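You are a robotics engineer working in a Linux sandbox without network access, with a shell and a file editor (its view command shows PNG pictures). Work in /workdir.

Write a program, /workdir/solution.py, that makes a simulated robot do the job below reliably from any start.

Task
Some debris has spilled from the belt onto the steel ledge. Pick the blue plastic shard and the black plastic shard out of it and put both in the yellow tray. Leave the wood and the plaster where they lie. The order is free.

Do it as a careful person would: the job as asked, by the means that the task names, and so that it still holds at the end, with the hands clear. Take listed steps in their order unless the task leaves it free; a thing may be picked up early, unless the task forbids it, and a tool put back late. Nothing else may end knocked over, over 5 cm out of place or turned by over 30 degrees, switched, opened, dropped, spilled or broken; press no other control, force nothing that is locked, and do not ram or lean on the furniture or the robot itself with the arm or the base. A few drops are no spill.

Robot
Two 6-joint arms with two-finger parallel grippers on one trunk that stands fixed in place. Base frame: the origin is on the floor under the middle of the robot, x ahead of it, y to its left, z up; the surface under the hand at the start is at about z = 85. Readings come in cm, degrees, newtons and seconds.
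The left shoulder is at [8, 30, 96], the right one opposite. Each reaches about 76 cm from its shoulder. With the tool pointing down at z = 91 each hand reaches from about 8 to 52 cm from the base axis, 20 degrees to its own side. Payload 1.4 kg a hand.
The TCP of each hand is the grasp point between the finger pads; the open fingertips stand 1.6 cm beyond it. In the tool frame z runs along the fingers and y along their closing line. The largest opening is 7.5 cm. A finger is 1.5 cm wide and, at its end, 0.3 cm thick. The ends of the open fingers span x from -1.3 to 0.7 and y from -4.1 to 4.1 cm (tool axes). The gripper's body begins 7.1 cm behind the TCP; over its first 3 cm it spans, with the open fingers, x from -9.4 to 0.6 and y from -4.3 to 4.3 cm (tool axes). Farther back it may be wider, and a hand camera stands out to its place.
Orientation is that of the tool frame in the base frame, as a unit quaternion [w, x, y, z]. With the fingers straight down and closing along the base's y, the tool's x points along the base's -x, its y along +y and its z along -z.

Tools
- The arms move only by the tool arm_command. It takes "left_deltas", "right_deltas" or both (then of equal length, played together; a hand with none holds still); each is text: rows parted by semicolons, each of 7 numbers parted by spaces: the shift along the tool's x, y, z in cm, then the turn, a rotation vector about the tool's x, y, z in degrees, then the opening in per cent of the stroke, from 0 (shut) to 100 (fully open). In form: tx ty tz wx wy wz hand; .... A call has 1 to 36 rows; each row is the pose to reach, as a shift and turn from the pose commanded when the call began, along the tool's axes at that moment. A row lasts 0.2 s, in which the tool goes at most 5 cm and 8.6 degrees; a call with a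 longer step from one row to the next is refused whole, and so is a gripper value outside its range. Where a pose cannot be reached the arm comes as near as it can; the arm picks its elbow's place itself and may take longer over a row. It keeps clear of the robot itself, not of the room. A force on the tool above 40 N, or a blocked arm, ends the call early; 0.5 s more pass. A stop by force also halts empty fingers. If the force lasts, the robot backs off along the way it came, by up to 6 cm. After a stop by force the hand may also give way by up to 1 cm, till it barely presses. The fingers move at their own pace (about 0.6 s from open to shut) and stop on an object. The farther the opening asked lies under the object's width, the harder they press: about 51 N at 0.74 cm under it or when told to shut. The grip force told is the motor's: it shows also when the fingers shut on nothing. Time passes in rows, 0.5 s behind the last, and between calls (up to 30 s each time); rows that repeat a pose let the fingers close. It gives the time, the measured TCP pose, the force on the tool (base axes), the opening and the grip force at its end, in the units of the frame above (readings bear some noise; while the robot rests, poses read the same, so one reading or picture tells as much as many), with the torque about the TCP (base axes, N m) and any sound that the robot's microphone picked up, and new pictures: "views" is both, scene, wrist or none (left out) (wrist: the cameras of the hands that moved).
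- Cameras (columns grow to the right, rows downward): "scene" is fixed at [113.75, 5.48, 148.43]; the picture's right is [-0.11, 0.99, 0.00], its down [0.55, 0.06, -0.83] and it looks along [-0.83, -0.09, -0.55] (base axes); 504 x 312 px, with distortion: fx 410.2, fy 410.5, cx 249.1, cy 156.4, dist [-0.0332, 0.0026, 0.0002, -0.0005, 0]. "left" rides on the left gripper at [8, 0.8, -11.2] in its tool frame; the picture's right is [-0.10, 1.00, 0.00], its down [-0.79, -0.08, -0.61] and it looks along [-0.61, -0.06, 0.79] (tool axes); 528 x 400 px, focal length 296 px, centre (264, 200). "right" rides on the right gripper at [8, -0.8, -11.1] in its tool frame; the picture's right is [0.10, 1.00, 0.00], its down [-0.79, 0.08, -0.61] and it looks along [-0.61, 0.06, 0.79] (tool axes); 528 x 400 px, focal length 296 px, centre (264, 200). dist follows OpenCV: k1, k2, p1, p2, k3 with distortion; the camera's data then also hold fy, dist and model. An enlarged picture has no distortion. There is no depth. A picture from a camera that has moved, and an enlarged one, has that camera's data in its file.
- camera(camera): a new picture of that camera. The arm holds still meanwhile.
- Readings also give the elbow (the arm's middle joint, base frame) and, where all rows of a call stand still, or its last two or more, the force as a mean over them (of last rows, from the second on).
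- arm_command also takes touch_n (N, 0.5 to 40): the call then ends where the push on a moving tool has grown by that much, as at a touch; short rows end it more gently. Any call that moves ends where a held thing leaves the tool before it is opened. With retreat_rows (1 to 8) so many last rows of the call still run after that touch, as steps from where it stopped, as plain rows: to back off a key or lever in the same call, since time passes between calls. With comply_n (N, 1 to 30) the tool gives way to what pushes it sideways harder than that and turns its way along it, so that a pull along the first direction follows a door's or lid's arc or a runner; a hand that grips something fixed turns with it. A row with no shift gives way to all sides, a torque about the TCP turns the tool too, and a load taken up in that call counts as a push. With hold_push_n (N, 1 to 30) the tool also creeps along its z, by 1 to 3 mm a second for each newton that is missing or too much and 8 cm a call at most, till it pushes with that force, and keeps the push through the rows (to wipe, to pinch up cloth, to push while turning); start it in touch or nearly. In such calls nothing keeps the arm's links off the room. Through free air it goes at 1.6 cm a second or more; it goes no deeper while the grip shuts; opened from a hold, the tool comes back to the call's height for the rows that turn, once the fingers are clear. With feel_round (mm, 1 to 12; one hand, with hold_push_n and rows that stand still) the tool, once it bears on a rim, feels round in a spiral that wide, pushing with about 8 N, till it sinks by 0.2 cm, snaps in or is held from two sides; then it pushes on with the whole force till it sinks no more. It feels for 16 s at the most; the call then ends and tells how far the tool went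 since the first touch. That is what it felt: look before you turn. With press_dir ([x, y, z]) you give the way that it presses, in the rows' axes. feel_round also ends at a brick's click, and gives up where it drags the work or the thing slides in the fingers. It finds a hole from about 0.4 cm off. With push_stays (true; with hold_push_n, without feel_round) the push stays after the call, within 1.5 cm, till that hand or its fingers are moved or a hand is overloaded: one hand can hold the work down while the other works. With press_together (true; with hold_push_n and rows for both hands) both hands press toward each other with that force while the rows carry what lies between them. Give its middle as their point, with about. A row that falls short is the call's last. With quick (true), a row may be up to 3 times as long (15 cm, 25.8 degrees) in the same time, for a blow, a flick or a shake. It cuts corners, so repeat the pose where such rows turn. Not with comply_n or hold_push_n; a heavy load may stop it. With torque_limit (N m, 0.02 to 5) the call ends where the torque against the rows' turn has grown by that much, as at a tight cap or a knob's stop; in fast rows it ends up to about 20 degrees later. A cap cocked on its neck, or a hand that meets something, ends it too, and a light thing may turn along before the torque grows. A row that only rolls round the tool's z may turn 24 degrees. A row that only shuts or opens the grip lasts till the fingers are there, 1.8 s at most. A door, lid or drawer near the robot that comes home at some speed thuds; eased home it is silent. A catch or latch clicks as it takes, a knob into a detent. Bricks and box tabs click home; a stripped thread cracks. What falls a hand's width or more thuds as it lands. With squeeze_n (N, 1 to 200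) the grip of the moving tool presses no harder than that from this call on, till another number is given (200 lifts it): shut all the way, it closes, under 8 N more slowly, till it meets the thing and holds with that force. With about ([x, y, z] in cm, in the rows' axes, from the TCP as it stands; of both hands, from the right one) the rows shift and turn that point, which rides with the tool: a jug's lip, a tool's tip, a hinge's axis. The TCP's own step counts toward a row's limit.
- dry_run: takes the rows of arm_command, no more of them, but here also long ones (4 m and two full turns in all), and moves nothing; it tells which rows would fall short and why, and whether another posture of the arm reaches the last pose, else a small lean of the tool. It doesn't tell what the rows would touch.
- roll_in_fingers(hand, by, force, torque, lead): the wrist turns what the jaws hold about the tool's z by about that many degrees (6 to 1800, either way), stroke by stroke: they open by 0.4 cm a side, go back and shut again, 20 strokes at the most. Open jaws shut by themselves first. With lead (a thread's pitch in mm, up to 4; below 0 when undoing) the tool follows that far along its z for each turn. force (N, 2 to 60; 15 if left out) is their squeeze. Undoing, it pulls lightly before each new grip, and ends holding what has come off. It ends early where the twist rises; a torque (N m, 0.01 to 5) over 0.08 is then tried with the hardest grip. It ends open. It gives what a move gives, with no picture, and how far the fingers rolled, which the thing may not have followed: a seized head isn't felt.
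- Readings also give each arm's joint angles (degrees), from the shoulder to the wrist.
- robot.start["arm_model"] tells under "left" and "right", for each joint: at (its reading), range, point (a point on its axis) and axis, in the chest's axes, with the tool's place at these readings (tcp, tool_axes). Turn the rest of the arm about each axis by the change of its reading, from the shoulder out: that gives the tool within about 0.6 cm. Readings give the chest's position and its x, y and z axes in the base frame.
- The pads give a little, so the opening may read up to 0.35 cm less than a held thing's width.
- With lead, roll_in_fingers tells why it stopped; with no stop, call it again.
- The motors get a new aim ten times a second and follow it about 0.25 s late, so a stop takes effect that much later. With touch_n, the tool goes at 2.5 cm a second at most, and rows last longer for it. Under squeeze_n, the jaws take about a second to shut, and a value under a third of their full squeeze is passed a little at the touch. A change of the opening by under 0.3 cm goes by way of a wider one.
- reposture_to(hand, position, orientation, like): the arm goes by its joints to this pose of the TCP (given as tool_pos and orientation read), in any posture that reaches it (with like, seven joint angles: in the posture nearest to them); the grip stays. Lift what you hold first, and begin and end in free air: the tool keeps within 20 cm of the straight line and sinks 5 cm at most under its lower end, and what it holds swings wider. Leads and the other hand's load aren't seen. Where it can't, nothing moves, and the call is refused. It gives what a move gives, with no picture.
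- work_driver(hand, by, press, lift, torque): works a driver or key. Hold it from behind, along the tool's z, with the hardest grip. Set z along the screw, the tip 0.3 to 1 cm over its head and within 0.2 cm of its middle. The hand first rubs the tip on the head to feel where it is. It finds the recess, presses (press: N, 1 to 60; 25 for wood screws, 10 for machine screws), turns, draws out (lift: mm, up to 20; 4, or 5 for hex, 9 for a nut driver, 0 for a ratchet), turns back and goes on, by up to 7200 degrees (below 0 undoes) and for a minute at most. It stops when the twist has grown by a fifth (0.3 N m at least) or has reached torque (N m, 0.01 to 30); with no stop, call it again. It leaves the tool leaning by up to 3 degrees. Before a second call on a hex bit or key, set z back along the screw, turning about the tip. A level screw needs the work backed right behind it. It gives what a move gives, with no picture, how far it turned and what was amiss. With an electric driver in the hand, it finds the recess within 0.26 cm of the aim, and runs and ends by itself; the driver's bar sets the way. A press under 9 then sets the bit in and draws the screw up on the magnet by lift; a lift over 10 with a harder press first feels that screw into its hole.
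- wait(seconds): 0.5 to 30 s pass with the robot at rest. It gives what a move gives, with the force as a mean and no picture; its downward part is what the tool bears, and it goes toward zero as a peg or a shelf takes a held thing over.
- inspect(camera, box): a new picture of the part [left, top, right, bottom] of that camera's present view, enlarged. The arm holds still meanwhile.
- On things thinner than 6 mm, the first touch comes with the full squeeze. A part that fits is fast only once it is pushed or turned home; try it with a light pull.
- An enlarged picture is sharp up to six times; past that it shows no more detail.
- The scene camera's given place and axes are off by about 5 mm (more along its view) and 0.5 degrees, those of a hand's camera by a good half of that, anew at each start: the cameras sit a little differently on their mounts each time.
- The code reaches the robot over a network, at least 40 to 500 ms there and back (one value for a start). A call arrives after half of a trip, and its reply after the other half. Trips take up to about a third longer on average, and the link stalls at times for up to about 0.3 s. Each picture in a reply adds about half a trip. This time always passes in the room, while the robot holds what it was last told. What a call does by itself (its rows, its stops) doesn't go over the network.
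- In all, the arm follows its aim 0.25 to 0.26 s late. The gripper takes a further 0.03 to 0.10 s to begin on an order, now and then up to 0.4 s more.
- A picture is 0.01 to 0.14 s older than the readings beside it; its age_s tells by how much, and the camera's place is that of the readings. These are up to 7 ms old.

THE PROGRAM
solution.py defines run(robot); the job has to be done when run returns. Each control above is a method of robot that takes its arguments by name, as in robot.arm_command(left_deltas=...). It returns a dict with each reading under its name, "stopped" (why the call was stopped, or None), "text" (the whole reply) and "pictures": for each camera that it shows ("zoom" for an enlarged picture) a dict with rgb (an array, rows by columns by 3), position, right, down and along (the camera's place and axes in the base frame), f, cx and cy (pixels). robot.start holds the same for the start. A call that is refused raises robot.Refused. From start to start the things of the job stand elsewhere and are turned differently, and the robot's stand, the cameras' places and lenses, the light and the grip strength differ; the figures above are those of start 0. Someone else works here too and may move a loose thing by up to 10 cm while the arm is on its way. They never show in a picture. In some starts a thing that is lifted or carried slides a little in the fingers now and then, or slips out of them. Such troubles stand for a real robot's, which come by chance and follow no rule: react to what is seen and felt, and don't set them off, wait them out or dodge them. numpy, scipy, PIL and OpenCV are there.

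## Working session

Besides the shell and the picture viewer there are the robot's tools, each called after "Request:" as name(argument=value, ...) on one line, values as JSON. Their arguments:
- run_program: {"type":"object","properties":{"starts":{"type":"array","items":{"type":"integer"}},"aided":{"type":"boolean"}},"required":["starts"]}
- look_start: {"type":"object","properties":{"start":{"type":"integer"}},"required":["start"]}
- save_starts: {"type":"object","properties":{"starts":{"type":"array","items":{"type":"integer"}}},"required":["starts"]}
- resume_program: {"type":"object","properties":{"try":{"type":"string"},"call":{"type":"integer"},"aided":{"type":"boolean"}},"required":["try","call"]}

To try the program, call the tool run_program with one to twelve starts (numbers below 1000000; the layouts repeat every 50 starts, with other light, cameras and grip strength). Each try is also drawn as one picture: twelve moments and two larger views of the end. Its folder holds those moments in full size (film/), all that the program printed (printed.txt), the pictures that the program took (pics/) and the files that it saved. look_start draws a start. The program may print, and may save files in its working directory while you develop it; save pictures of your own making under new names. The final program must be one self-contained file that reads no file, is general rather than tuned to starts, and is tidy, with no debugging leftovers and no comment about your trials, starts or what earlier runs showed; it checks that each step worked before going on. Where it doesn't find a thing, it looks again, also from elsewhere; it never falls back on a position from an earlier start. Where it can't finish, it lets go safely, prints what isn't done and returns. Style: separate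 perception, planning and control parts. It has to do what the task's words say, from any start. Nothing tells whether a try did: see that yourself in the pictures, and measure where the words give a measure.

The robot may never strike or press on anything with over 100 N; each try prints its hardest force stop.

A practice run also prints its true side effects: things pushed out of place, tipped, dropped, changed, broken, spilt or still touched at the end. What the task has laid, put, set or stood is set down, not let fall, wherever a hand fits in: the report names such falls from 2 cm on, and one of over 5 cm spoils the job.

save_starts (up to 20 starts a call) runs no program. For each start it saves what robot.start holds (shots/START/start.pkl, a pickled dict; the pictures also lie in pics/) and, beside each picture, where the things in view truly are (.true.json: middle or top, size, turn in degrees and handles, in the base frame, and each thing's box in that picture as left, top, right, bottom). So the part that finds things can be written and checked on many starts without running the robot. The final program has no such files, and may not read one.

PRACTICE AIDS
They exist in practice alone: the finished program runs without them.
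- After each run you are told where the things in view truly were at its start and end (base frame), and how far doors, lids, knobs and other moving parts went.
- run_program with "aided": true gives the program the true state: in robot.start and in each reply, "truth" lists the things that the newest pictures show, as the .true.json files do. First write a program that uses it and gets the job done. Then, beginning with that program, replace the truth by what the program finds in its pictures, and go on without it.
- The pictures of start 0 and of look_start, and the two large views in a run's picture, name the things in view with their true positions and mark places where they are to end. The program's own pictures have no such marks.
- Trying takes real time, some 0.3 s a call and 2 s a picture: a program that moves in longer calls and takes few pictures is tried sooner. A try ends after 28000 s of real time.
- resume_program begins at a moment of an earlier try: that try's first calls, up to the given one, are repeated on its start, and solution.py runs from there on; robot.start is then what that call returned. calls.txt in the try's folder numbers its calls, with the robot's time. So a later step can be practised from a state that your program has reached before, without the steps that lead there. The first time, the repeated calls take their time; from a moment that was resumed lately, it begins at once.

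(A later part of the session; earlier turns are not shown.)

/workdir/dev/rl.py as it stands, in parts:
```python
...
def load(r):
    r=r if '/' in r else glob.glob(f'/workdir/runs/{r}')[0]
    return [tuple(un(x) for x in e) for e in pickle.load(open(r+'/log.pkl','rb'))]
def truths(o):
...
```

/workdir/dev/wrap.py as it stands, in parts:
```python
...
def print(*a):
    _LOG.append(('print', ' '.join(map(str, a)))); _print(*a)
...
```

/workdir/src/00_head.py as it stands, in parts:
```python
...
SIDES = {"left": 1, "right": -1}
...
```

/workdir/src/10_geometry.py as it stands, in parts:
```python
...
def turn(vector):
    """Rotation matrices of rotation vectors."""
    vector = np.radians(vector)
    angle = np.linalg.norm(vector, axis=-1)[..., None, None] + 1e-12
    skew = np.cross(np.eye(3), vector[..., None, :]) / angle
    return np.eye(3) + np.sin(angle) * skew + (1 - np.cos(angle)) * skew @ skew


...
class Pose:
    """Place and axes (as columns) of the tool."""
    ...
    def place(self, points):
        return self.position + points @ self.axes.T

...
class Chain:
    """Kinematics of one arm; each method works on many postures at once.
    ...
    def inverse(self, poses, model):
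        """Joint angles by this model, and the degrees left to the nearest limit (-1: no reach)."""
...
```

```bash
cd /workdir && python3 dev/rl.py 028_start28 17 72 | cut -c1-230
```

```text
17 55s play<follow<go r tip [53.43 -9.56 93.06] lag [-0.26 -0.1   0.3 ] [0.1 0.4 0.4] w 0.56 F -0.9    blue[64.2, 35.8, 85.1]-82 tray[47.7, 15.4, 88.7]-86 black[57.6, -9.2, 85.4]-164
18 55s play<rest<look_from r tip [53.43 -9.57 93.06] lag [-0.26 -0.1   0.3 ] [0.1 0.4 0.5] w 0.56 F -0.3   
   study black (array([57.14, -9.34]), array([4.4, 1.7]), 0.3, False)
   GRASP [56.85 -9.42 85.  ] y12p24 op 3.5  cost 3.4 state [47.4 15.3 93.7  1.3 -0.3  2.7  0.1 -0.2  0.4 -2.2  0.6 -2.2 -0.2  0.3  0.3]
20 64s play<follow<go r tip [56.92 -9.35 88.66] lag [0.09 0.08 0.17] [ 0.  -0.2 -0.3] w 3.47 F 1.0   
21 65s play<rest<track r tip [56.84 -9.36 88.54] lag [0.01 0.07 0.05] [-0.  -0.1 -0.3] w 3.47 F 0.4   
   refind (array([ 0.14, -0.14]), 0.1)
22 67s play<glide<hop r tip [ 56.79 -10.26  88.07] lag [-0.18 -0.63  1.08] [-0.5  0.4 -0.1] w 3.47 F -0.6  OOR 
23 68s play<rest<track r tip [ 56.81 -10.25  87.96] lag [ 0.02  0.01 -0.11] [-0.   0.1  0. ] w 3.47 F 0.5   
   refind (array([0.24, 0.09]), -0.2)
24 70s play<glide<hop r tip [ 57.4  -10.25  89.24] lag [ 0.19 -0.76  2.23] [ 0.2 -1.3  0. ] w 3.47 F -0.4  OOR 
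25 71s play<glide<hop r tip [ 57.1  -10.48  87.84] lag [-0.13 -1.01  0.85] [-0.2  0.4  0.2] w 3.47 F -0.1  OOR 
26 72s play<glide<hop r tip [ 56.96 -10.49  88.39] lag [-0.26 -1.02  1.39] [-0.2  0.2  0.2] w 3.47 F -0.3  OOR 
27 74s play<glide<shift r tip [ 56.94 -10.48  86.97] lag [-0.02  0.01  1.57] [ 0.6 -1.  -0. ] w 3.47 F -0.9    black[57.7, -9.2, 85.4]-164
28 75s play<glide<shift r tip [ 56.72 -10.56  86.02] lag [-0.25 -0.07  0.97] [ 0.2 -0.1  0. ] w 3.47 F -1.7    black[58.0, -9.1, 85.4]-164
29 76s play<glide<shift r tip [ 57.08 -10.44  85.99] lag [0.11 0.06 1.29] [ 0.5 -0.8  0.1] w 3.47 F 0.9    black[58.2, -9.0, 85.4]-163
30 77s play<glide<shift r tip [ 57.22 -10.35  85.95] lag [0.25 0.14 1.59] [ 0.7 -1.1 -0. ] w 3.53 F 3.1   
31 78s play<rest<track r tip [ 57.22 -10.35  85.95] lag [0.25 0.14 1.59] [ 0.7 -1.1 -0. ] w 3.53 F 2.8    black[58.3, -9.0, 85.4]-163
   refind (array([-1.33, -0.36]), 0.9)
32 80s play<glide<hop r tip [ 57.35 -10.35  90.13] lag [ 1.7  -0.37  2.18] [ 1.4 -2.7  0.4] w 3.49 F 2.4  OOR  black[58.2, -9.0, 85.4]-163
33 83s play<glide<shift r tip [ 56.72 -10.55  85.93] lag [-0.63 -0.19 -0.41] [-0.5  1.6 -0. ] w 3.48 F 1.7    black[58.8, -8.8, 85.4]-164
34 84s play<glide<shift r tip [ 56.97 -10.49  85.92] lag [-0.38 -0.14 -0.07] [-0.3  0.9 -0.1] w 3.48 F 3.6    black[59.1, -8.7, 85.4]-165
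35 85s play<glide<shift r tip [ 57.04 -10.38  85.85] lag [-0.31 -0.03  0.2 ] [-0.2  0.7 -0. ] w 3.48 F 4.9    black[59.2, -8.7, 85.4]-165
36 86s play<rest<track r tip [ 57.06 -10.38  85.86] lag [-0.29 -0.02  0.21] [-0.2  0.6 -0. ] w 3.48 F 5.0   
   refind (array([1.09, 0.37]), -1.4)
37 88s play<glide<hop r tip [ 57.23 -10.17  89.26] lag [-0.05 -0.73  1.41] [ 0.6 -0.4  0.3] w 3.48 F 2.6  OOR 
38 90s play<glide<shift r tip [ 56.6  -10.51  85.63] lag [-0.62 -0.33 -0.61] [-0.7  1.8 -0.1] w 3.48 F 1.2    black[59.4, -8.6, 85.4]-165
39 91s play<glide<shift r tip [ 56.87 -10.38  85.63] lag [-0.36 -0.2  -0.26] [-0.4  1.2 -0. ] w 3.48 F 2.4    black[59.7, -8.5, 85.4]-166
40 92s play<glide<shift r tip [ 57.01 -10.43  85.58] lag [-0.22 -0.25  0.04] [-0.4  0.9 -0.1] w 3.48 F 5.6    black[59.8, -8.4, 85.4]-166
41 93s play<rest<track r tip [ 56.99 -10.38  85.57] lag [-0.23 -0.21  0.03] [-0.3  0.8 -0.1] w 3.48 F 4.6   
   refind (array([1.07, 0.43]), -0.8)
42 95s play<glide<hop r tip [ 57.29 -10.22  89.22] lag [-1.   -1.39  1.63] [ 0.5 -0.1  0.1] w 3.48 F 1.6  OOR  black[59.9, -8.4, 85.4]-166
43 98s play<glide<shift r tip [ 56.22 -10.68  85.31] lag [-1.06 -0.45 -0.67] [-1.1  2.7 -0.1] w 3.48 F -2.6   
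44 98s play<glide<shift r tip [ 56.81 -10.46  85.15] lag [-0.47 -0.24 -0.48] [-0.7  1.5 -0.2] w 3.48 F 1.1    black[60.1, -8.4, 85.4]-166
45 99s play<glide<shift r tip [ 56.78 -10.48  85.12] lag [-0.5  -0.26 -0.16] [-0.7  1.5 -0.2] w 3.48 F 4.3   
46 100s play<rest<track r tip [ 56.78 -10.48  85.12] lag [-0.5  -0.26 -0.16] [-0.7  1.5 -0.2] w 3.48 F 4.7   
   refind (array([1.01, 0.34]), -1.1)
47 102s play<glide<hop r tip [ 57.57 -10.18  88.38] lag [-2.   -1.75  1.25] [-0.   0.5 -0.1] w 3.48 F 2.2  OOR 
   ('print', 'black shard: the fingers do not come down where they should')
48 106s play<follow<go r tip [53.58 -9.49 91.08] lag [-0.4  -0.15 -1.68] [-1.   2.6  0.1] w 0.6 F 2.2   
49 107s play<rest<look_from r tip [53.54 -9.52 91.06] lag [-0.44 -0.18 -1.7 ] [-1.   2.6  0.1] w 0.6 F 0.4   
50 109s play<follow<go r tip [53.6  -9.56 91.14] lag [-0.38 -0.23 -1.62] [-1.1  2.4 -0.2] w 0.6 F 1.4   
51 110s play<rest<look_from r tip [53.6  -9.56 91.14] lag [-0.38 -0.23 -1.62] [-1.1  2.4 -0.2] w 0.6 F 1.3   
52 112s play<follow<go r tip [53.58 -9.54 91.22] lag [-0.4  -0.2  -1.55] [-1.2  2.2 -0.3] w 0.6 F 1.2   
53 113s play<rest<look_from r tip [53.59 -9.55 91.23] lag [-0.39 -0.21 -1.54] [-1.2  2.2 -0.3] w 0.6 F 0.7   
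   ('print', 'black shard: it is not to be seen')
54 119s play<follow<go r tip [ 32.82 -42.01 101.29] lag [ 0.06 -0.01  0.02] [-1.3  1.8 -0.5] w 0.6 F 1.6   
55 123s play<follow<go l tip [49.92 24.32 99.48] lag [-0.03  0.28  0.21] [ 0.1 -0.2  0.5] w 0.58 F -6.3   
56 124s play<rest<look_from l tip [49.92 24.3  99.51] lag [-0.03  0.26  0.24] [ 0.1 -0.2  0.5] w 0.58 F -3.4    wood[64.1, 33.7, 85.5]-89
57 128s play<follow<go l tip [40.   47.85 99.87] lag [ 0.2  -0.15 -0.47] [-0.5  0.5 -0.7] w 0.58 F -1.2   
58 129s play<rest<look_from l tip [40.   47.84 99.89] lag [ 0.2  -0.16 -0.45] [-0.5  0.5 -0.7] w 0.58 F -0.4   
59 134s play<follow<go l tip [ 28.97  29.98 100.4 ] lag [ 0.12 -0.02  0.02] [-0.6  0.3 -0.2] w 0.58 F 1.8   
60 134s play<rest<look_from l tip [ 28.96  29.96 100.39] lag [ 0.11 -0.04  0.01] [-0.7  0.3 -0.2] w 0.58 F 1.7   
61 138s play<follow<go l tip [ 32.56  41.85 101.15] lag [-0.25 -0.15 -0.13] [0.  0.5 0.1] w 0.58 F -2.3   
62 142s play<follow<go r tip [ 49.75 -24.2   98.94] lag [-0.2  -0.15 -0.33] [-1.1  1.5 -0.4] w 0.6 F 3.0   
63 143s play<rest<look_from r tip [ 49.76 -24.24  98.92] lag [-0.19 -0.19 -0.35] [-1.1  1.5 -0.4] w 0.6 F -0.8   
64 147s play<follow<go r tip [ 39.72 -47.89 100.02] lag [-0.02  0.11 -0.3 ] [-0.8  2.2 -0. ] w 0.6 F 2.2   
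65 148s play<rest<look_from r tip [ 39.71 -47.89 100.01] lag [-0.02  0.11 -0.31] [-0.8  2.3 -0. ] w 0.6 F 2.5   
66 152s play<follow<go r tip [ 28.97 -29.97 100.42] lag [0.12 0.02 0.03] [-0.8  1.7 -0.2] w 0.6 F 2.2   
67 153s play<rest<look_from r tip [ 28.97 -29.98 100.42] lag [0.12 0.02 0.03] [-0.9  1.7 -0.2] w 0.6 F 1.8   
   leads [array([59.5, -8.5])] 8
   leads [array([64.2, 36.3])] 8
68 166s play<follow<go r tip [55.82 -8.73 92.2 ] lag [-0.49 -0.25 -0.56] [-0.3  1.5  0.1] w 0.6 F 0.4   
69 167s play<rest<look_from r tip [55.82 -8.73 92.19] lag [-0.49 -0.26 -0.57] [-0.3  1.5  0.2] w 0.6 F 0.5   
   study black (array([59.61, -8.45]), array([4.4, 1.7]), 0.3, False)
   GRASP [59.31 -8.5  85.  ] y6p30 op 3.5  cost 10.4 state [47.4 15.3 93.8  1.2 -0.6  2.8  0.  -0.2  0.4 -2.5  0.7 -2.5 -0.1  0.3  0.3]
71 177s play<follow<go r tip [58.66 -8.79 87.84] lag [-0.64 -0.28 -0.66] [-1.1  1.5 -0.5] w 3.48 F -1.3   
72 178s play<rest<track r tip [58.66 -8.78 87.87] lag [-0.64 -0.27 -0.63] [-1.1  1.5 -0.5] w 3.48 F 0.9   
   refind (array([ 0.2 , -0.02]), 0.4)
```

View /workdir/dev/m1.png

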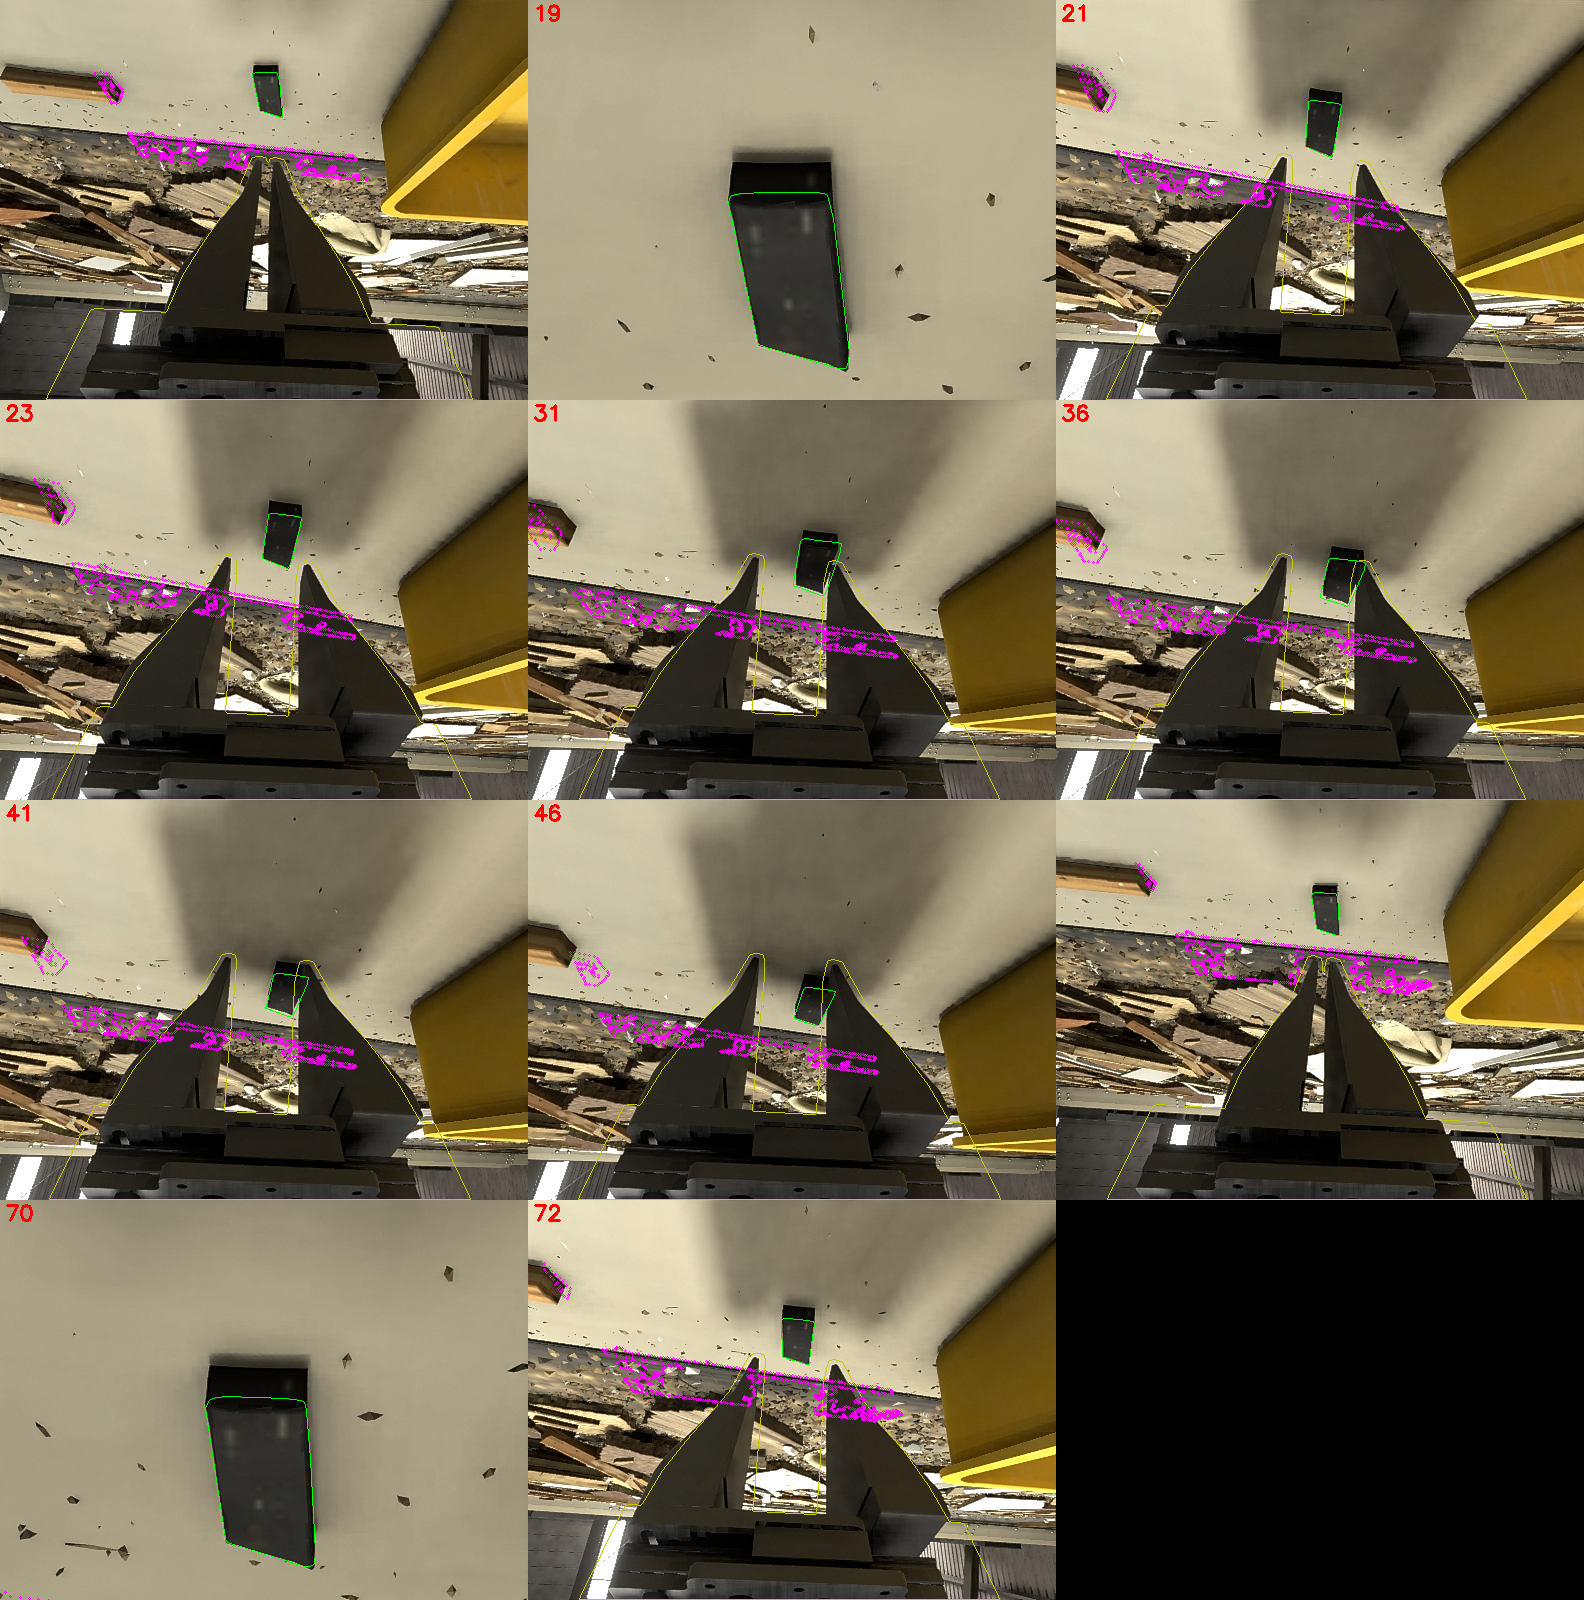

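```bash
cd /workdir && cat > dev/t32.py <<'E'
import sys; sys.path.insert(0,'/workdir/dev')
from rl import *
L=load(sys.argv[1]); ns=set(map(int,sys.argv[2:]))
for e in L:
    if e[0]=='>play': h,aim,err=e[1]
    if e[0]=='call' and e[4] in ns:
        print(e[4],e[2]); print(e[3]['text']); 
        ch=Chain(L[0][3],h); a,r=ch.inverse([aim],ch.as_read); print('ik',a.round(1),r, ch.low,ch.high)
E
python3 dev/t32.py 028_start28 20 22 24 25 32
```

```text
20 {'right_deltas': '-0.163 -0.076 0.265 -0.724 1.201 -1.349 46.667;-0.381 -0.004 0.915 -1.307 1.899 -2.492 46.667;-0.564 0.049 1.573 -1.911 2.579 -3.628 46.667;-0.712 0.080 2.239 -2.535 3.242 -4.754 46.667;-0.824 0.092 2.912 -3.179 3.887 -5.871 46.667;-0.900 0.083 3.589 -3.842 4.514 -6.980 46.667;-0.939 0.055 4.269 -4.525 5.122 -8.079 46.667;-0.941 0.008 4.950 -5.227 5.710 -9.169 46.667;-0.906 -0.059 5.632 -5.947 6.279 -10.250 46.667;-0.906 -0.059 5.632 -5.947 6.279 -10.250 46.667'}
clock: 64.1
left_tool_pos: [33.04, 42.06, 102.69]
left_orientation: [0.142, 0.021, 0.99, 0.01]
left_force: [0.9, 0.5, 1.8]
left_torque: [0.01, 0.05, 0.06]
left_width: 0.58
left_gripper_force: 0.0
left_joint angles: [-23.7, 0.5, 0.0, 92.7, 71.5, 84.2, -25.4]
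left_elbow: [8.01, 30.82, 122.39]
right_tool_pos: [57.11, -9.75, 89.88]
right_orientation: [0.189, -0.082, 0.978, 0.026]
right_force: [6.7, 3.9, 1.0]
right_torque: [0.03, 0.0, -0.06]
right_width: 3.47
right_gripper_force: 0.0
right_joint angles: [21.7, 62.9, 0.0, 27.7, 67.7, 93.4, 11.5]
right_elbow: [29.66, -20.52, 107.95]
right joints allow a turn about the tool's z of: [110.0, -130.0]
chest position: [0.0, -0.01, 96.01]
chest axes: [[1.0, 0.0, 0.0], [0.0, 1.0, 0.0], [0.0, 0.0, 1.0]]
ik [[21.7 62.4 29.  67.1 93.2 11.2]] [6.73807467] [-148.  -88.    2.  -88.    2. -118.] [173. 118. 175.  88. 178. 118.]
22 {'right_deltas': '-0.038 0.002 -0.096 -0.000 -0.000 0.000 46.667;-0.038 0.002 -0.096 -0.000 -0.000 0.000 46.667;-0.320 -0.557 0.005 -0.081 0.365 0.207 46.667;-0.603 -1.117 0.105 -0.161 0.729 0.415 46.667;-0.603 -1.117 0.105 -0.161 0.729 0.415 46.667;-0.502 -0.628 0.076 -0.161 0.729 0.415 46.667;-0.402 -0.139 0.047 -0.161 0.729 0.415 46.667;-0.402 -0.139 0.047 -0.161 0.729 0.415 46.667;-0.125 -0.154 0.743 -0.161 0.729 0.415 46.667;0.153 -0.169 1.440 -0.161 0.729 0.415 46.667;0.153 -0.169 1.440 -0.161 0.729 0.415 46.667'}
clock: 67.2
left_tool_pos: [33.04, 42.06, 102.69]
left_orientation: [0.142, 0.021, 0.99, 0.01]
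left_force: [1.4, 0.0, 0.2]
left_torque: [0.0, 0.05, 0.04]
left_width: 0.58
left_gripper_force: 0.1
left_joint angles: [-23.7, 0.5, 0.0, 92.7, 71.5, 84.2, -25.4]
left_elbow: [8.01, 30.82, 122.39]
right_tool_pos: [57.27, -10.51, 89.39]
right_orientation: [0.177, -0.081, 0.981, 0.024]
right_force: [5.8, 2.7, -0.6]
right_torque: [-0.08, 0.06, -0.09]
right_width: 3.47
right_gripper_force: 0.2
right_joint angles: [20.8, 67.5, 0.0, 19.5, 72.6, 92.8, 10.9]
right_elbow: [30.78, -20.54, 106.14]
right hand out of reach, approached as far as the arm can: row 4 (row 4: the arm can't take that pose from this posture; short by 0.4 cm and 0.0 degrees)
right joints allow a turn about the tool's z of: [110.0, -130.0]
chest position: [0.0, -0.01, 96.01]
chest axes: [[1.0, 0.0, 0.0], [0.0, 1.0, 0.0], [0.0, 0.0, 1.0]]
ik [[21.3 65.3 26.4 67.3 92.8 11.3]] [6.110028] [-148.  -88.    2.  -88.    2. -118.] [173. 118. 175.  88. 178. 118.]
24 {'right_deltas': '-0.150 0.008 -0.400 0.000 0.000 0.000 46.667;-0.150 0.008 -0.400 0.000 0.000 0.000 46.667;-0.495 -0.139 -0.273 -0.172 -0.346 0.148 46.667;-0.840 -0.286 -0.147 -0.344 -0.692 0.296 46.667;-0.840 -0.286 -0.147 -0.344 -0.692 0.296 46.667;-0.736 0.203 -0.176 -0.344 -0.692 0.296 46.667;-0.633 0.691 -0.205 -0.344 -0.692 0.296 46.667;-0.633 0.691 -0.205 -0.344 -0.692 0.296 46.667;-0.369 0.677 0.497 -0.344 -0.692 0.296 46.667;-0.106 0.663 1.199 -0.344 -0.692 0.296 46.667;-0.106 0.663 1.199 -0.344 -0.692 0.296 46.667'}
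clock: 69.5
left_tool_pos: [33.04, 42.06, 102.69]
left_orientation: [0.142, 0.021, 0.99, 0.01]
left_force: [1.5, 0.6, 0.6]
left_torque: [0.05, 0.03, 0.04]
left_width: 0.58
left_gripper_force: 0.1
left_joint angles: [-23.7, 0.5, 0.0, 92.7, 71.5, 84.2, -25.4]
left_elbow: [8.01, 30.82, 122.39]
right_tool_pos: [57.82, -10.52, 90.55]
right_orientation: [0.194, -0.079, 0.978, 0.029]
right_force: [-5.8, -0.3, -0.4]
right_torque: [0.05, -0.06, -0.02]
right_width: 3.47
right_gripper_force: 0.0
right_joint angles: [20.6, 67.0, 0.0, 18.0, 72.6, 92.9, 10.8]
right_elbow: [30.7, -20.96, 106.31]
right hand out of reach, approached as far as the arm can: row 4 (row 4: the arm can't take that pose from this posture; short by 0.5 cm and 0.0 degrees)
right joints allow a turn about the tool's z of: [10.0, -130.0]
chest position: [0.0, -0.01, 96.01]
chest axes: [[1.0, 0.0, 0.0], [0.0, 1.0, 0.0], [0.0, 0.0, 1.0]]
ik [[21.4 67.6 21.9 69.4 92.9 11.6]] [4.96753436] [-148.  -88.    2.  -88.    2. -118.] [173. 118. 175.  88. 178. 118.]
25 {'right_deltas': '0.282 -0.019 0.679 0.000 0.000 0.000 46.667;0.282 -0.019 0.679 0.000 0.000 0.000 46.667;0.081 -0.204 0.758 0.029 1.438 0.056 46.667;0.081 -0.204 0.758 0.029 1.438 0.056 46.667;0.185 0.284 0.728 0.029 1.438 0.056 46.667;0.290 0.772 0.698 0.029 1.438 0.056 46.667;0.290 0.772 0.698 0.029 1.438 0.056 46.667;0.578 0.753 1.391 0.029 1.438 0.056 46.667;0.866 0.733 2.083 0.029 1.438 0.056 46.667;0.866 0.733 2.083 0.029 1.438 0.056 46.667'}
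clock: 71.1
left_tool_pos: [33.04, 42.06, 102.69]
left_orientation: [0.142, 0.021, 0.99, 0.01]
left_force: [0.7, -1.1, 0.5]
left_torque: [0.02, 0.07, 0.04]
left_width: 0.58
left_gripper_force: 0.1
left_joint angles: [-23.7, 0.5, 0.0, 92.7, 71.5, 84.2, -25.4]
left_elbow: [8.01, 30.82, 122.39]
right_tool_pos: [57.57, -10.74, 89.16]
right_orientation: [0.178, -0.081, 0.98, 0.027]
right_force: [0.4, 0.6, -0.1]
right_torque: [-0.04, 0.04, 0.03]
right_width: 3.47
right_gripper_force: 0.0
right_joint angles: [20.4, 67.9, 0.0, 19.2, 72.3, 92.5, 10.5]
right_elbow: [30.83, -20.96, 105.98]
right hand out of reach, approached as far as the arm can: row 5 (row 5: the arm can't take that pose from this posture; short by 0.4 cm and 0.0 degrees)
right joints allow a turn about the tool's z of: [10.0, -130.0]
chest position: [0.0, -0.01, 96.01]
chest axes: [[1.0, 0.0, 0.0], [0.0, 1.0, 0.0], [0.0, 0.0, 1.0]]
ik [[21.4 68.5 20.1 70.4 92.9 11.6]] [4.51633745] [-148.  -88.    2.  -88.    2. -118.] [173. 118. 175.  88. 178. 118.]
32 {'right_deltas': '-0.260 0.017 -0.679 0.000 0.000 0.000 46.667;-0.520 0.035 -1.359 0.000 0.000 0.000 46.667;-0.780 0.052 -2.038 0.000 0.000 0.000 46.667;-1.040 0.069 -2.718 0.000 0.000 0.000 46.667;-1.299 0.086 -3.397 0.000 0.000 0.000 46.667;-1.559 0.104 -4.077 0.000 0.000 0.000 46.667;-1.819 0.121 -4.756 0.000 0.000 0.000 46.667;-1.819 0.121 -4.756 0.000 0.000 0.000 46.667;-1.369 -0.002 -4.931 0.200 0.510 0.058 46.667;-0.920 -0.124 -5.106 0.401 1.020 0.116 46.667;-0.920 -0.124 -5.106 0.401 1.020 0.116 46.667;-0.816 0.364 -5.133 0.401 1.020 0.116 46.667;-0.712 0.852 -5.161 0.401 1.020 0.116 46.667;-0.712 0.852 -5.161 0.401 1.020 0.116 46.667;-0.444 0.834 -4.460 0.401 1.020 0.116 46.667;-0.176 0.817 -3.760 0.401 1.020 0.116 46.667;-0.176 0.817 -3.760 0.401 1.020 0.116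 46.667'}
clock: 80.4
left_tool_pos: [33.03, 42.06, 102.7]
left_orientation: [0.143, 0.021, 0.989, 0.01]
left_force: [0.8, 0.0, 0.7]
left_torque: [0.04, 0.07, 0.01]
left_width: 0.58
left_gripper_force: 0.1
left_joint angles: [-23.8, 0.5, 0.0, 92.7, 71.4, 84.1, -25.4]
left_elbow: [8.01, 30.82, 122.39]
right_tool_pos: [57.76, -10.64, 91.44]
right_orientation: [0.196, -0.081, 0.977, 0.034]
right_force: [-3.7, -0.8, 2.4]
right_torque: [0.04, -0.08, -0.02]
right_width: 3.49
right_gripper_force: 0.0
right_joint angles: [20.3, 66.6, 0.0, 16.7, 73.7, 92.3, 10.5]
right_elbow: [30.72, -20.76, 106.56]
right hand out of reach, approached as far as the arm can: row 7 (row 7: the arm can't take that pose from this posture; short by 0.7 cm and 0.0 degrees)
right joints allow a turn about the tool's z of: [10.0, -130.0]
chest position: [0.0, -0.01, 96.01]
chest axes: [[1.0, 0.0, 0.0], [0.0, 1.0, 0.0], [0.0, 0.0, 1.0]]
ik [[21.6 60.7 33.  66.6 93.1 11.7]] [7.75450733] [-148.  -88.    2.  -88.    2. -118.] [173. 118. 175.  88. 178. 118.]
```

```bash
cd /workdir && cat > dev/t33.py <<'E'
import sys; sys.path.insert(0,'/workdir/dev')
from rl import *
import re,os
for r in sorted(glob.glob('/workdir/runs/0[12]*')):
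    if not os.path.exists(r+'/log.pkl') or r.split('/')[-1]<sys.argv[1]: continue
    try: L=pickle.load(open(r+'/log.pkl','rb'))
    except Exception as x: continue
    for e in L:
        if e[0]=='>play': h=e[1][0]
        if e[0]=='call' and 'out of reach' in e[3].get('text',''):
            t=e[3]['text']; i=t.index('out of reach')
            print(r.split('/')[-1],e[4],e[1][:24],h[0],np.round(e[3][h+'_joint angles']),t[max(0,i-60):i+150].replace('\n',' | '))
E
python3 dev/t33.py 020 | cut -c1-330
```

```text
027_start28 20 play<glide<hop r [21. 69.  0. 18. 75. 93. 11.] 92.8, 11.0] | right_elbow: [31.02, -20.78, 105.29] | right hand out of reach, approached as far as the arm can: row 4 (row 4: the arm can't take that pose from this posture; short by 0.4 cm and 0.0 degrees) | right j
027_start28 22 play<glide<hop r [21. 66.  0. 21. 73. 93. 11.] 92.8, 11.0] | right_elbow: [30.49, -20.64, 106.45] | right hand out of reach, approached as far as the arm can: row 2 (row 2: the arm can't take that pose from this posture; short by 0.8 cm and 0.0 degrees) | right j
027_start28 44 play<glide<shift r [22. 67.  0. 17. 76. 93. 12.] 93.4, 11.9] | right_elbow: [30.27, -20.36, 106.18] | right hand out of reach, approached as far as the arm can: row 8 (row 8: the arm can't take that pose from this posture; short by 0.7 cm and 0.0 degrees) | right j
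028_start28 22 play<glide<hop r [21. 68.  0. 20. 73. 93. 11.] 92.8, 10.9] | right_elbow: [30.78, -20.54, 106.14] | right hand out of reach, approached as far as the arm can: row 4 (row 4: the arm can't take that pose from this posture; short by 0.4 cm and 0.0 degrees) | right j
028_start28 24 play<glide<hop r [21. 67.  0. 18. 73. 93. 11.]  92.9, 10.8] | right_elbow: [30.7, -20.96, 106.31] | right hand out of reach, approached as far as the arm can: row 4 (row 4: the arm can't take that pose from this posture; short by 0.5 cm and 0.0 degrees) | right j
028_start28 25 play<glide<hop r [20. 68.  0. 19. 72. 92. 10.] 92.5, 10.5] | right_elbow: [30.83, -20.96, 105.98] | right hand out of reach, approached as far as the arm can: row 5 (row 5: the arm can't take that pose from this posture; short by 0.4 cm and 0.0 degrees) | right j
028_start28 26 play<glide<hop r [20. 68.  0. 18. 73. 92. 10.] 92.5, 10.5] | right_elbow: [30.79, -21.07, 106.21] | right hand out of reach, approached as far as the arm can: row 3 (row 3: the arm can't take that pose from this posture; short by 0.7 cm and 0.0 degrees) | right j
028_start28 32 play<glide<hop r [20. 67.  0. 17. 74. 92. 10.] 92.3, 10.5] | right_elbow: [30.72, -20.76, 106.56] | right hand out of reach, approached as far as the arm can: row 7 (row 7: the arm can't take that pose from this posture; short by 0.7 cm and 0.0 degrees) | right j
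028_start28 37 play<glide<hop r [20. 68.  0. 17. 74. 92. 11.]  92.2, 10.7] | right_elbow: [30.7, -20.78, 106.15] | right hand out of reach, approached as far as the arm can: row 9 (row 9: the arm can't take that pose from this posture; short by 0.3 cm and 0.0 degrees) | right j
028_start28 42 play<glide<hop r [20. 68.  0. 16. 74. 92. 11.] 92.2, 10.7] | right_elbow: [30.92, -21.12, 105.94] | right hand out of reach, approached as far as the arm can: row 7 (row 7: the arm can't take that pose from this posture; short by 0.7 cm and 0.0 degrees) | right j
028_start28 47 play<glide<hop r [20. 69.  0. 17. 73. 92. 11.] 92.2, 10.7] | right_elbow: [30.98, -20.57, 105.46] | right hand out of reach, approached as far as the arm can: row 7 (row 7: the arm can't take that pose from this posture; short by 0.5 cm and 0.0 degrees) | right j
028_start28 75 play<glide<hop r [22. 69.  0. 19. 66. 98. 17.] 97.5, 16.8] | right_elbow: [30.45, -19.72, 105.25] | right hand out of reach, approached as far as the arm can: row 6 (row 6: the arm can't take that pose from this posture; short by 0.3 cm and 0.0 degrees) | right j
028_start28 76 play<glide<hop r [22. 69.  0. 19. 67. 98. 17.] 97.5, 16.8] | right_elbow: [30.65, -19.97, 105.67] | right hand out of reach, approached as far as the arm can: row 2 (row 2: the arm can't take that pose from this posture; short by 0.7 cm and 0.0 degrees) | right j
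028_start28 77 play<glide<hop r [22. 68.  0. 18. 68. 98. 17.] 97.5, 16.8] | right_elbow: [30.58, -19.75, 105.96] | right hand out of reach, approached as far as the arm can: row 2 (row 2: the arm can't take that pose from this posture; short by 0.6 cm and 0.0 degrees) | right j
```

```bash
cd /workdir && cat > dev/t34.py <<'E'
import sys; sys.path.insert(0,'/workdir/dev')
from rl import *
import re,os
ok=[];bad=[]
for r in sorted(glob.glob('/workdir/runs/0[12]*')):
    if not os.path.exists(r+'/log.pkl') or r.split('/')[-1]<sys.argv[1]: continue
    try: L=load(r)
    except Exception as x: continue
    ch={h:Chain(L[0][3],h) for h in SIDES}
    mn=[]
    for e in L:
        if e[0]=='>play': h,aim,err=e[1]
        if e[0]=='call' and h+'_deltas' in e[2] if e[0]=='call' and e[4] else False:
            o=e[3]; el=o[h+'_joint angles'][3]
            if el>50: continue
            rows=np.array([list(map(float,x.split())) for x in e[2][h+'_deltas'].split(';')])
            ax=aim.axes@turn(rows[-1,3:6]).T; base=Pose(aim.position-ax@rows[-1,:3],ax)
            poses=[Pose(base.place(w[:3]),ax@turn(w[3:6])) for w in rows]
            a,room=ch[h].inverse(poses,ch[h].as_read)
            m=re.search(r'row (\d+): the arm can.t take that pose from this posture; short by ([\d.]+)',o['text'])
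            if m: k=int(m[1])-1; bad.append((r[-11:],e[4],a[:k+1,2].round(0)[-4:],room[k].round(1),m[2],el))
            else: mn.append((a[:,2].min().round(1),e[4],el))
    if mn: print(r[-12:],sorted(mn)[:4])
for b in bad: print(b)
E
python3 dev/t34.py 018 | cut -c1-200
```

```text
018_start106 [(26.8, 20, 33.4), (27.4, 22, 37.0), (27.8, 35, 28.5), (27.8, 36, 28.5)]
018_start107 [(26.5, 142, 25.5), (26.5, 143, 25.2), (28.5, 144, 29.3), (28.6, 115, 29.2)]
018_start113 [(35.7, 54, 41.7), (35.7, 56, 44.4), (37.6, 52, 38.2), (37.6, 53, 38.2)]
/018_start51 [(42.1, 42, 43.4), (43.7, 35, 43.7), (43.7, 36, 43.7), (44.2, 37, 45.8)]
/018_start52 [(20.0, 137, 32.7), (20.1, 139, 35.8), (22.1, 93, 20.2), (22.1, 94, 20.2)]
/018_start53 [(36.0, 85, 44.5), (36.0, 86, 35.8), (36.0, 87, 35.8), (37.6, 96, 39.1)]
/018_start54 [(15.8, 41, 16.3), (19.6, 42, 28.7), (25.3, 36, 29.0), (28.9, 37, 41.6)]
/018_start59 [(7.7, 91, 29.9), (22.2, 54, 29.2), (22.2, 89, 28.3), (26.9, 92, 29.9)]
/018_start61 [(43.6, 91, 44.4), (45.2, 86, 45.6), (46.7, 84, 47.0), (46.7, 85, 47.0)]
/018_start62 [(19.8, 34, 16.6), (19.8, 35, 16.6), (22.1, 20, 33.2), (24.3, 22, 36.5)]
/018_start64 [(29.3, 44, 27.7), (34.7, 38, 36.4), (36.2, 36, 36.7), (36.2, 37, 36.7)]
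/018_start69 [(39.1, 34, 39.6), (39.1, 35, 39.6), (39.4, 41, 39.7), (40.4, 36, 42.6)]
024_start107 [(34.2, 45, 35.6), (34.2, 46, 35.6), (39.0, 48, 43.7), (42.0, 65, 43.9)]
/024_start50 [(32.6, 20, 38.4), (33.5, 22, 42.5), (36.4, 27, 43.2), (37.8, 18, 37.6)]
/024_start52 [(42.4, 82, 42.5), (43.8, 48, 45.5), (43.8, 49, 45.5), (46.1, 35, 45.0)]
/024_start55 [(19.7, 116, 16.8), (29.9, 109, 37.9), (33.7, 133, 43.6), (34.8, 126, 40.7)]
/024_start59 [(46.1, 37, 45.6), (46.1, 38, 45.6), (47.1, 15, 48.0), (47.1, 16, 48.0)]
/024_start60 [(33.8, 69, 40.2), (34.1, 71, 42.6), (36.8, 67, 36.4), (36.8, 68, 36.4)]
/024_start63 [(33.8, 20, 38.8), (33.8, 22, 41.1), (36.1, 23, 42.0), (37.1, 52, 37.5)]
/024_start65 [(26.7, 15, 26.8), (26.7, 16, 26.8), (29.9, 18, 46.1), (39.0, 46, 40.0)]
/024_start66 [(25.8, 60, 26.2), (30.9, 55, 31.2), (32.8, 170, 29.6), (32.8, 171, 30.3)]
/024_start67 [(44.9, 93, 45.7), (47.6, 86, 47.8), (47.6, 87, 47.8), (47.7, 88, 48.0)]
/024_start68 [(18.4, 40, 39.2), (18.9, 36, 29.9), (31.4, 37, 30.8), (32.7, 38, 32.4)]
025_start101 [(38.5, 66, 39.7), (41.8, 61, 42.1), (44.2, 59, 44.6), (44.2, 60, 44.6)]
025_start104 [(46.1, 67, 46.8), (46.5, 59, 46.4), (46.5, 60, 46.4), (46.8, 68, 47.6)]
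025_start111 [(42.7, 143, 42.1), (43.3, 135, 45.7), (43.3, 136, 43.7), (43.3, 137, 43.7)]
025_start114 [(43.9, 91, 44.0), (44.3, 73, 44.1), (44.3, 77, 45.1), (44.3, 78, 44.8)]
025_start119 [(35.6, 61, 33.9), (35.6, 62, 33.9), (45.1, 15, 46.5), (45.1, 16, 46.5)]
/027_start22 [(31.1, 40, 32.2), (33.6, 33, 33.5), (33.6, 34, 33.5), (34.0, 35, 36.4)]
/027_start23 [(30.8, 34, 37.7), (30.8, 36, 42.5), (33.1, 32, 32.4), (33.1, 33, 32.4)]
/027_start25 [(31.2, 157, 31.2), (38.7, 152, 43.7), (42.1, 70, 43.7), (42.3, 48, 47.0)]
/027_start28 [(2.0, 86, 45.5), (2.0, 104, 47.1), (2.0, 105, 41.4), (14.8, 31, 27.4)]
028_start125 [(28.3, 195, 29.1), (30.7, 144, 32.3), (30.7, 145, 32.3), (32.0, 242, 31.5)]
/028_start22 [(28.2, 43, 29.5), (29.7, 44, 32.5), (30.7, 45, 32.4), (32.5, 36, 35.2)]
/028_start25 [(27.1, 253, 27.3), (27.1, 254, 27.3), (30.1, 175, 32.4), (30.1, 256, 39.5)]
/028_start28 [(16.6, 73, 29.8), (20.3, 23, 19.7), (22.4, 87, 21.2), (23.3, 88, 36.5)]
/028_start75 [(32.4, 329, 33.4), (32.4, 330, 33.4), (35.0, 282, 35.6), (35.3, 136, 37.5)]
/028_start78 [(13.2, 37, 16.2), (15.6, 24, 29.4), (19.2, 22, 32.3), (20.6, 38, 44.3)]
('018_start59', 93, array([26., 21., 14.,  9.]), -1.0, '0.6', 29.3)
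('027_start28', 20, array([31., 31., 22., 13.]), -1.0, '0.4', 17.5)
('027_start28', 22, array([13.,  9.]), -1.0, '0.8', 21.1)
('027_start28', 44, array([30., 25., 18., 12.]), -1.0, '0.7', 17.4)
('028_start28', 22, array([28., 28., 21., 13.]), -1.0, '0.4', 19.5)
('028_start28', 24, array([16., 16., 13.,  9.]), -1.0, '0.5', 18.0)
('028_start28', 25, array([27.,  8.,  8.,  8.]), -1.0, '0.4', 19.2)
('028_start28', 26, array([13., 13.,  8.]), -1.0, '0.7', 18.3)
('028_start28', 32, array([29., 25., 17., 12.]), -1.0, '0.7', 16.7)
('028_start28', 37, array([26.,  7.,  7.,  7.]), -1.0, '0.3', 16.6)
('028_start28', 42, array([28., 21., 21.,  6.]), -1.0, '0.7', 16.3)
('028_start28', 47, array([29., 25., 25., 10.]), -1.0, '0.5', 16.8)
('028_start28', 75, array([17., 13., 13., 13.]), -1.0, '0.3', 19.2)
('028_start28', 76, array([14., 11.]), -1.0, '0.7', 19.1)
('028_start28', 77, array([16., 14.]), -1.0, '0.6', 17.8)
```

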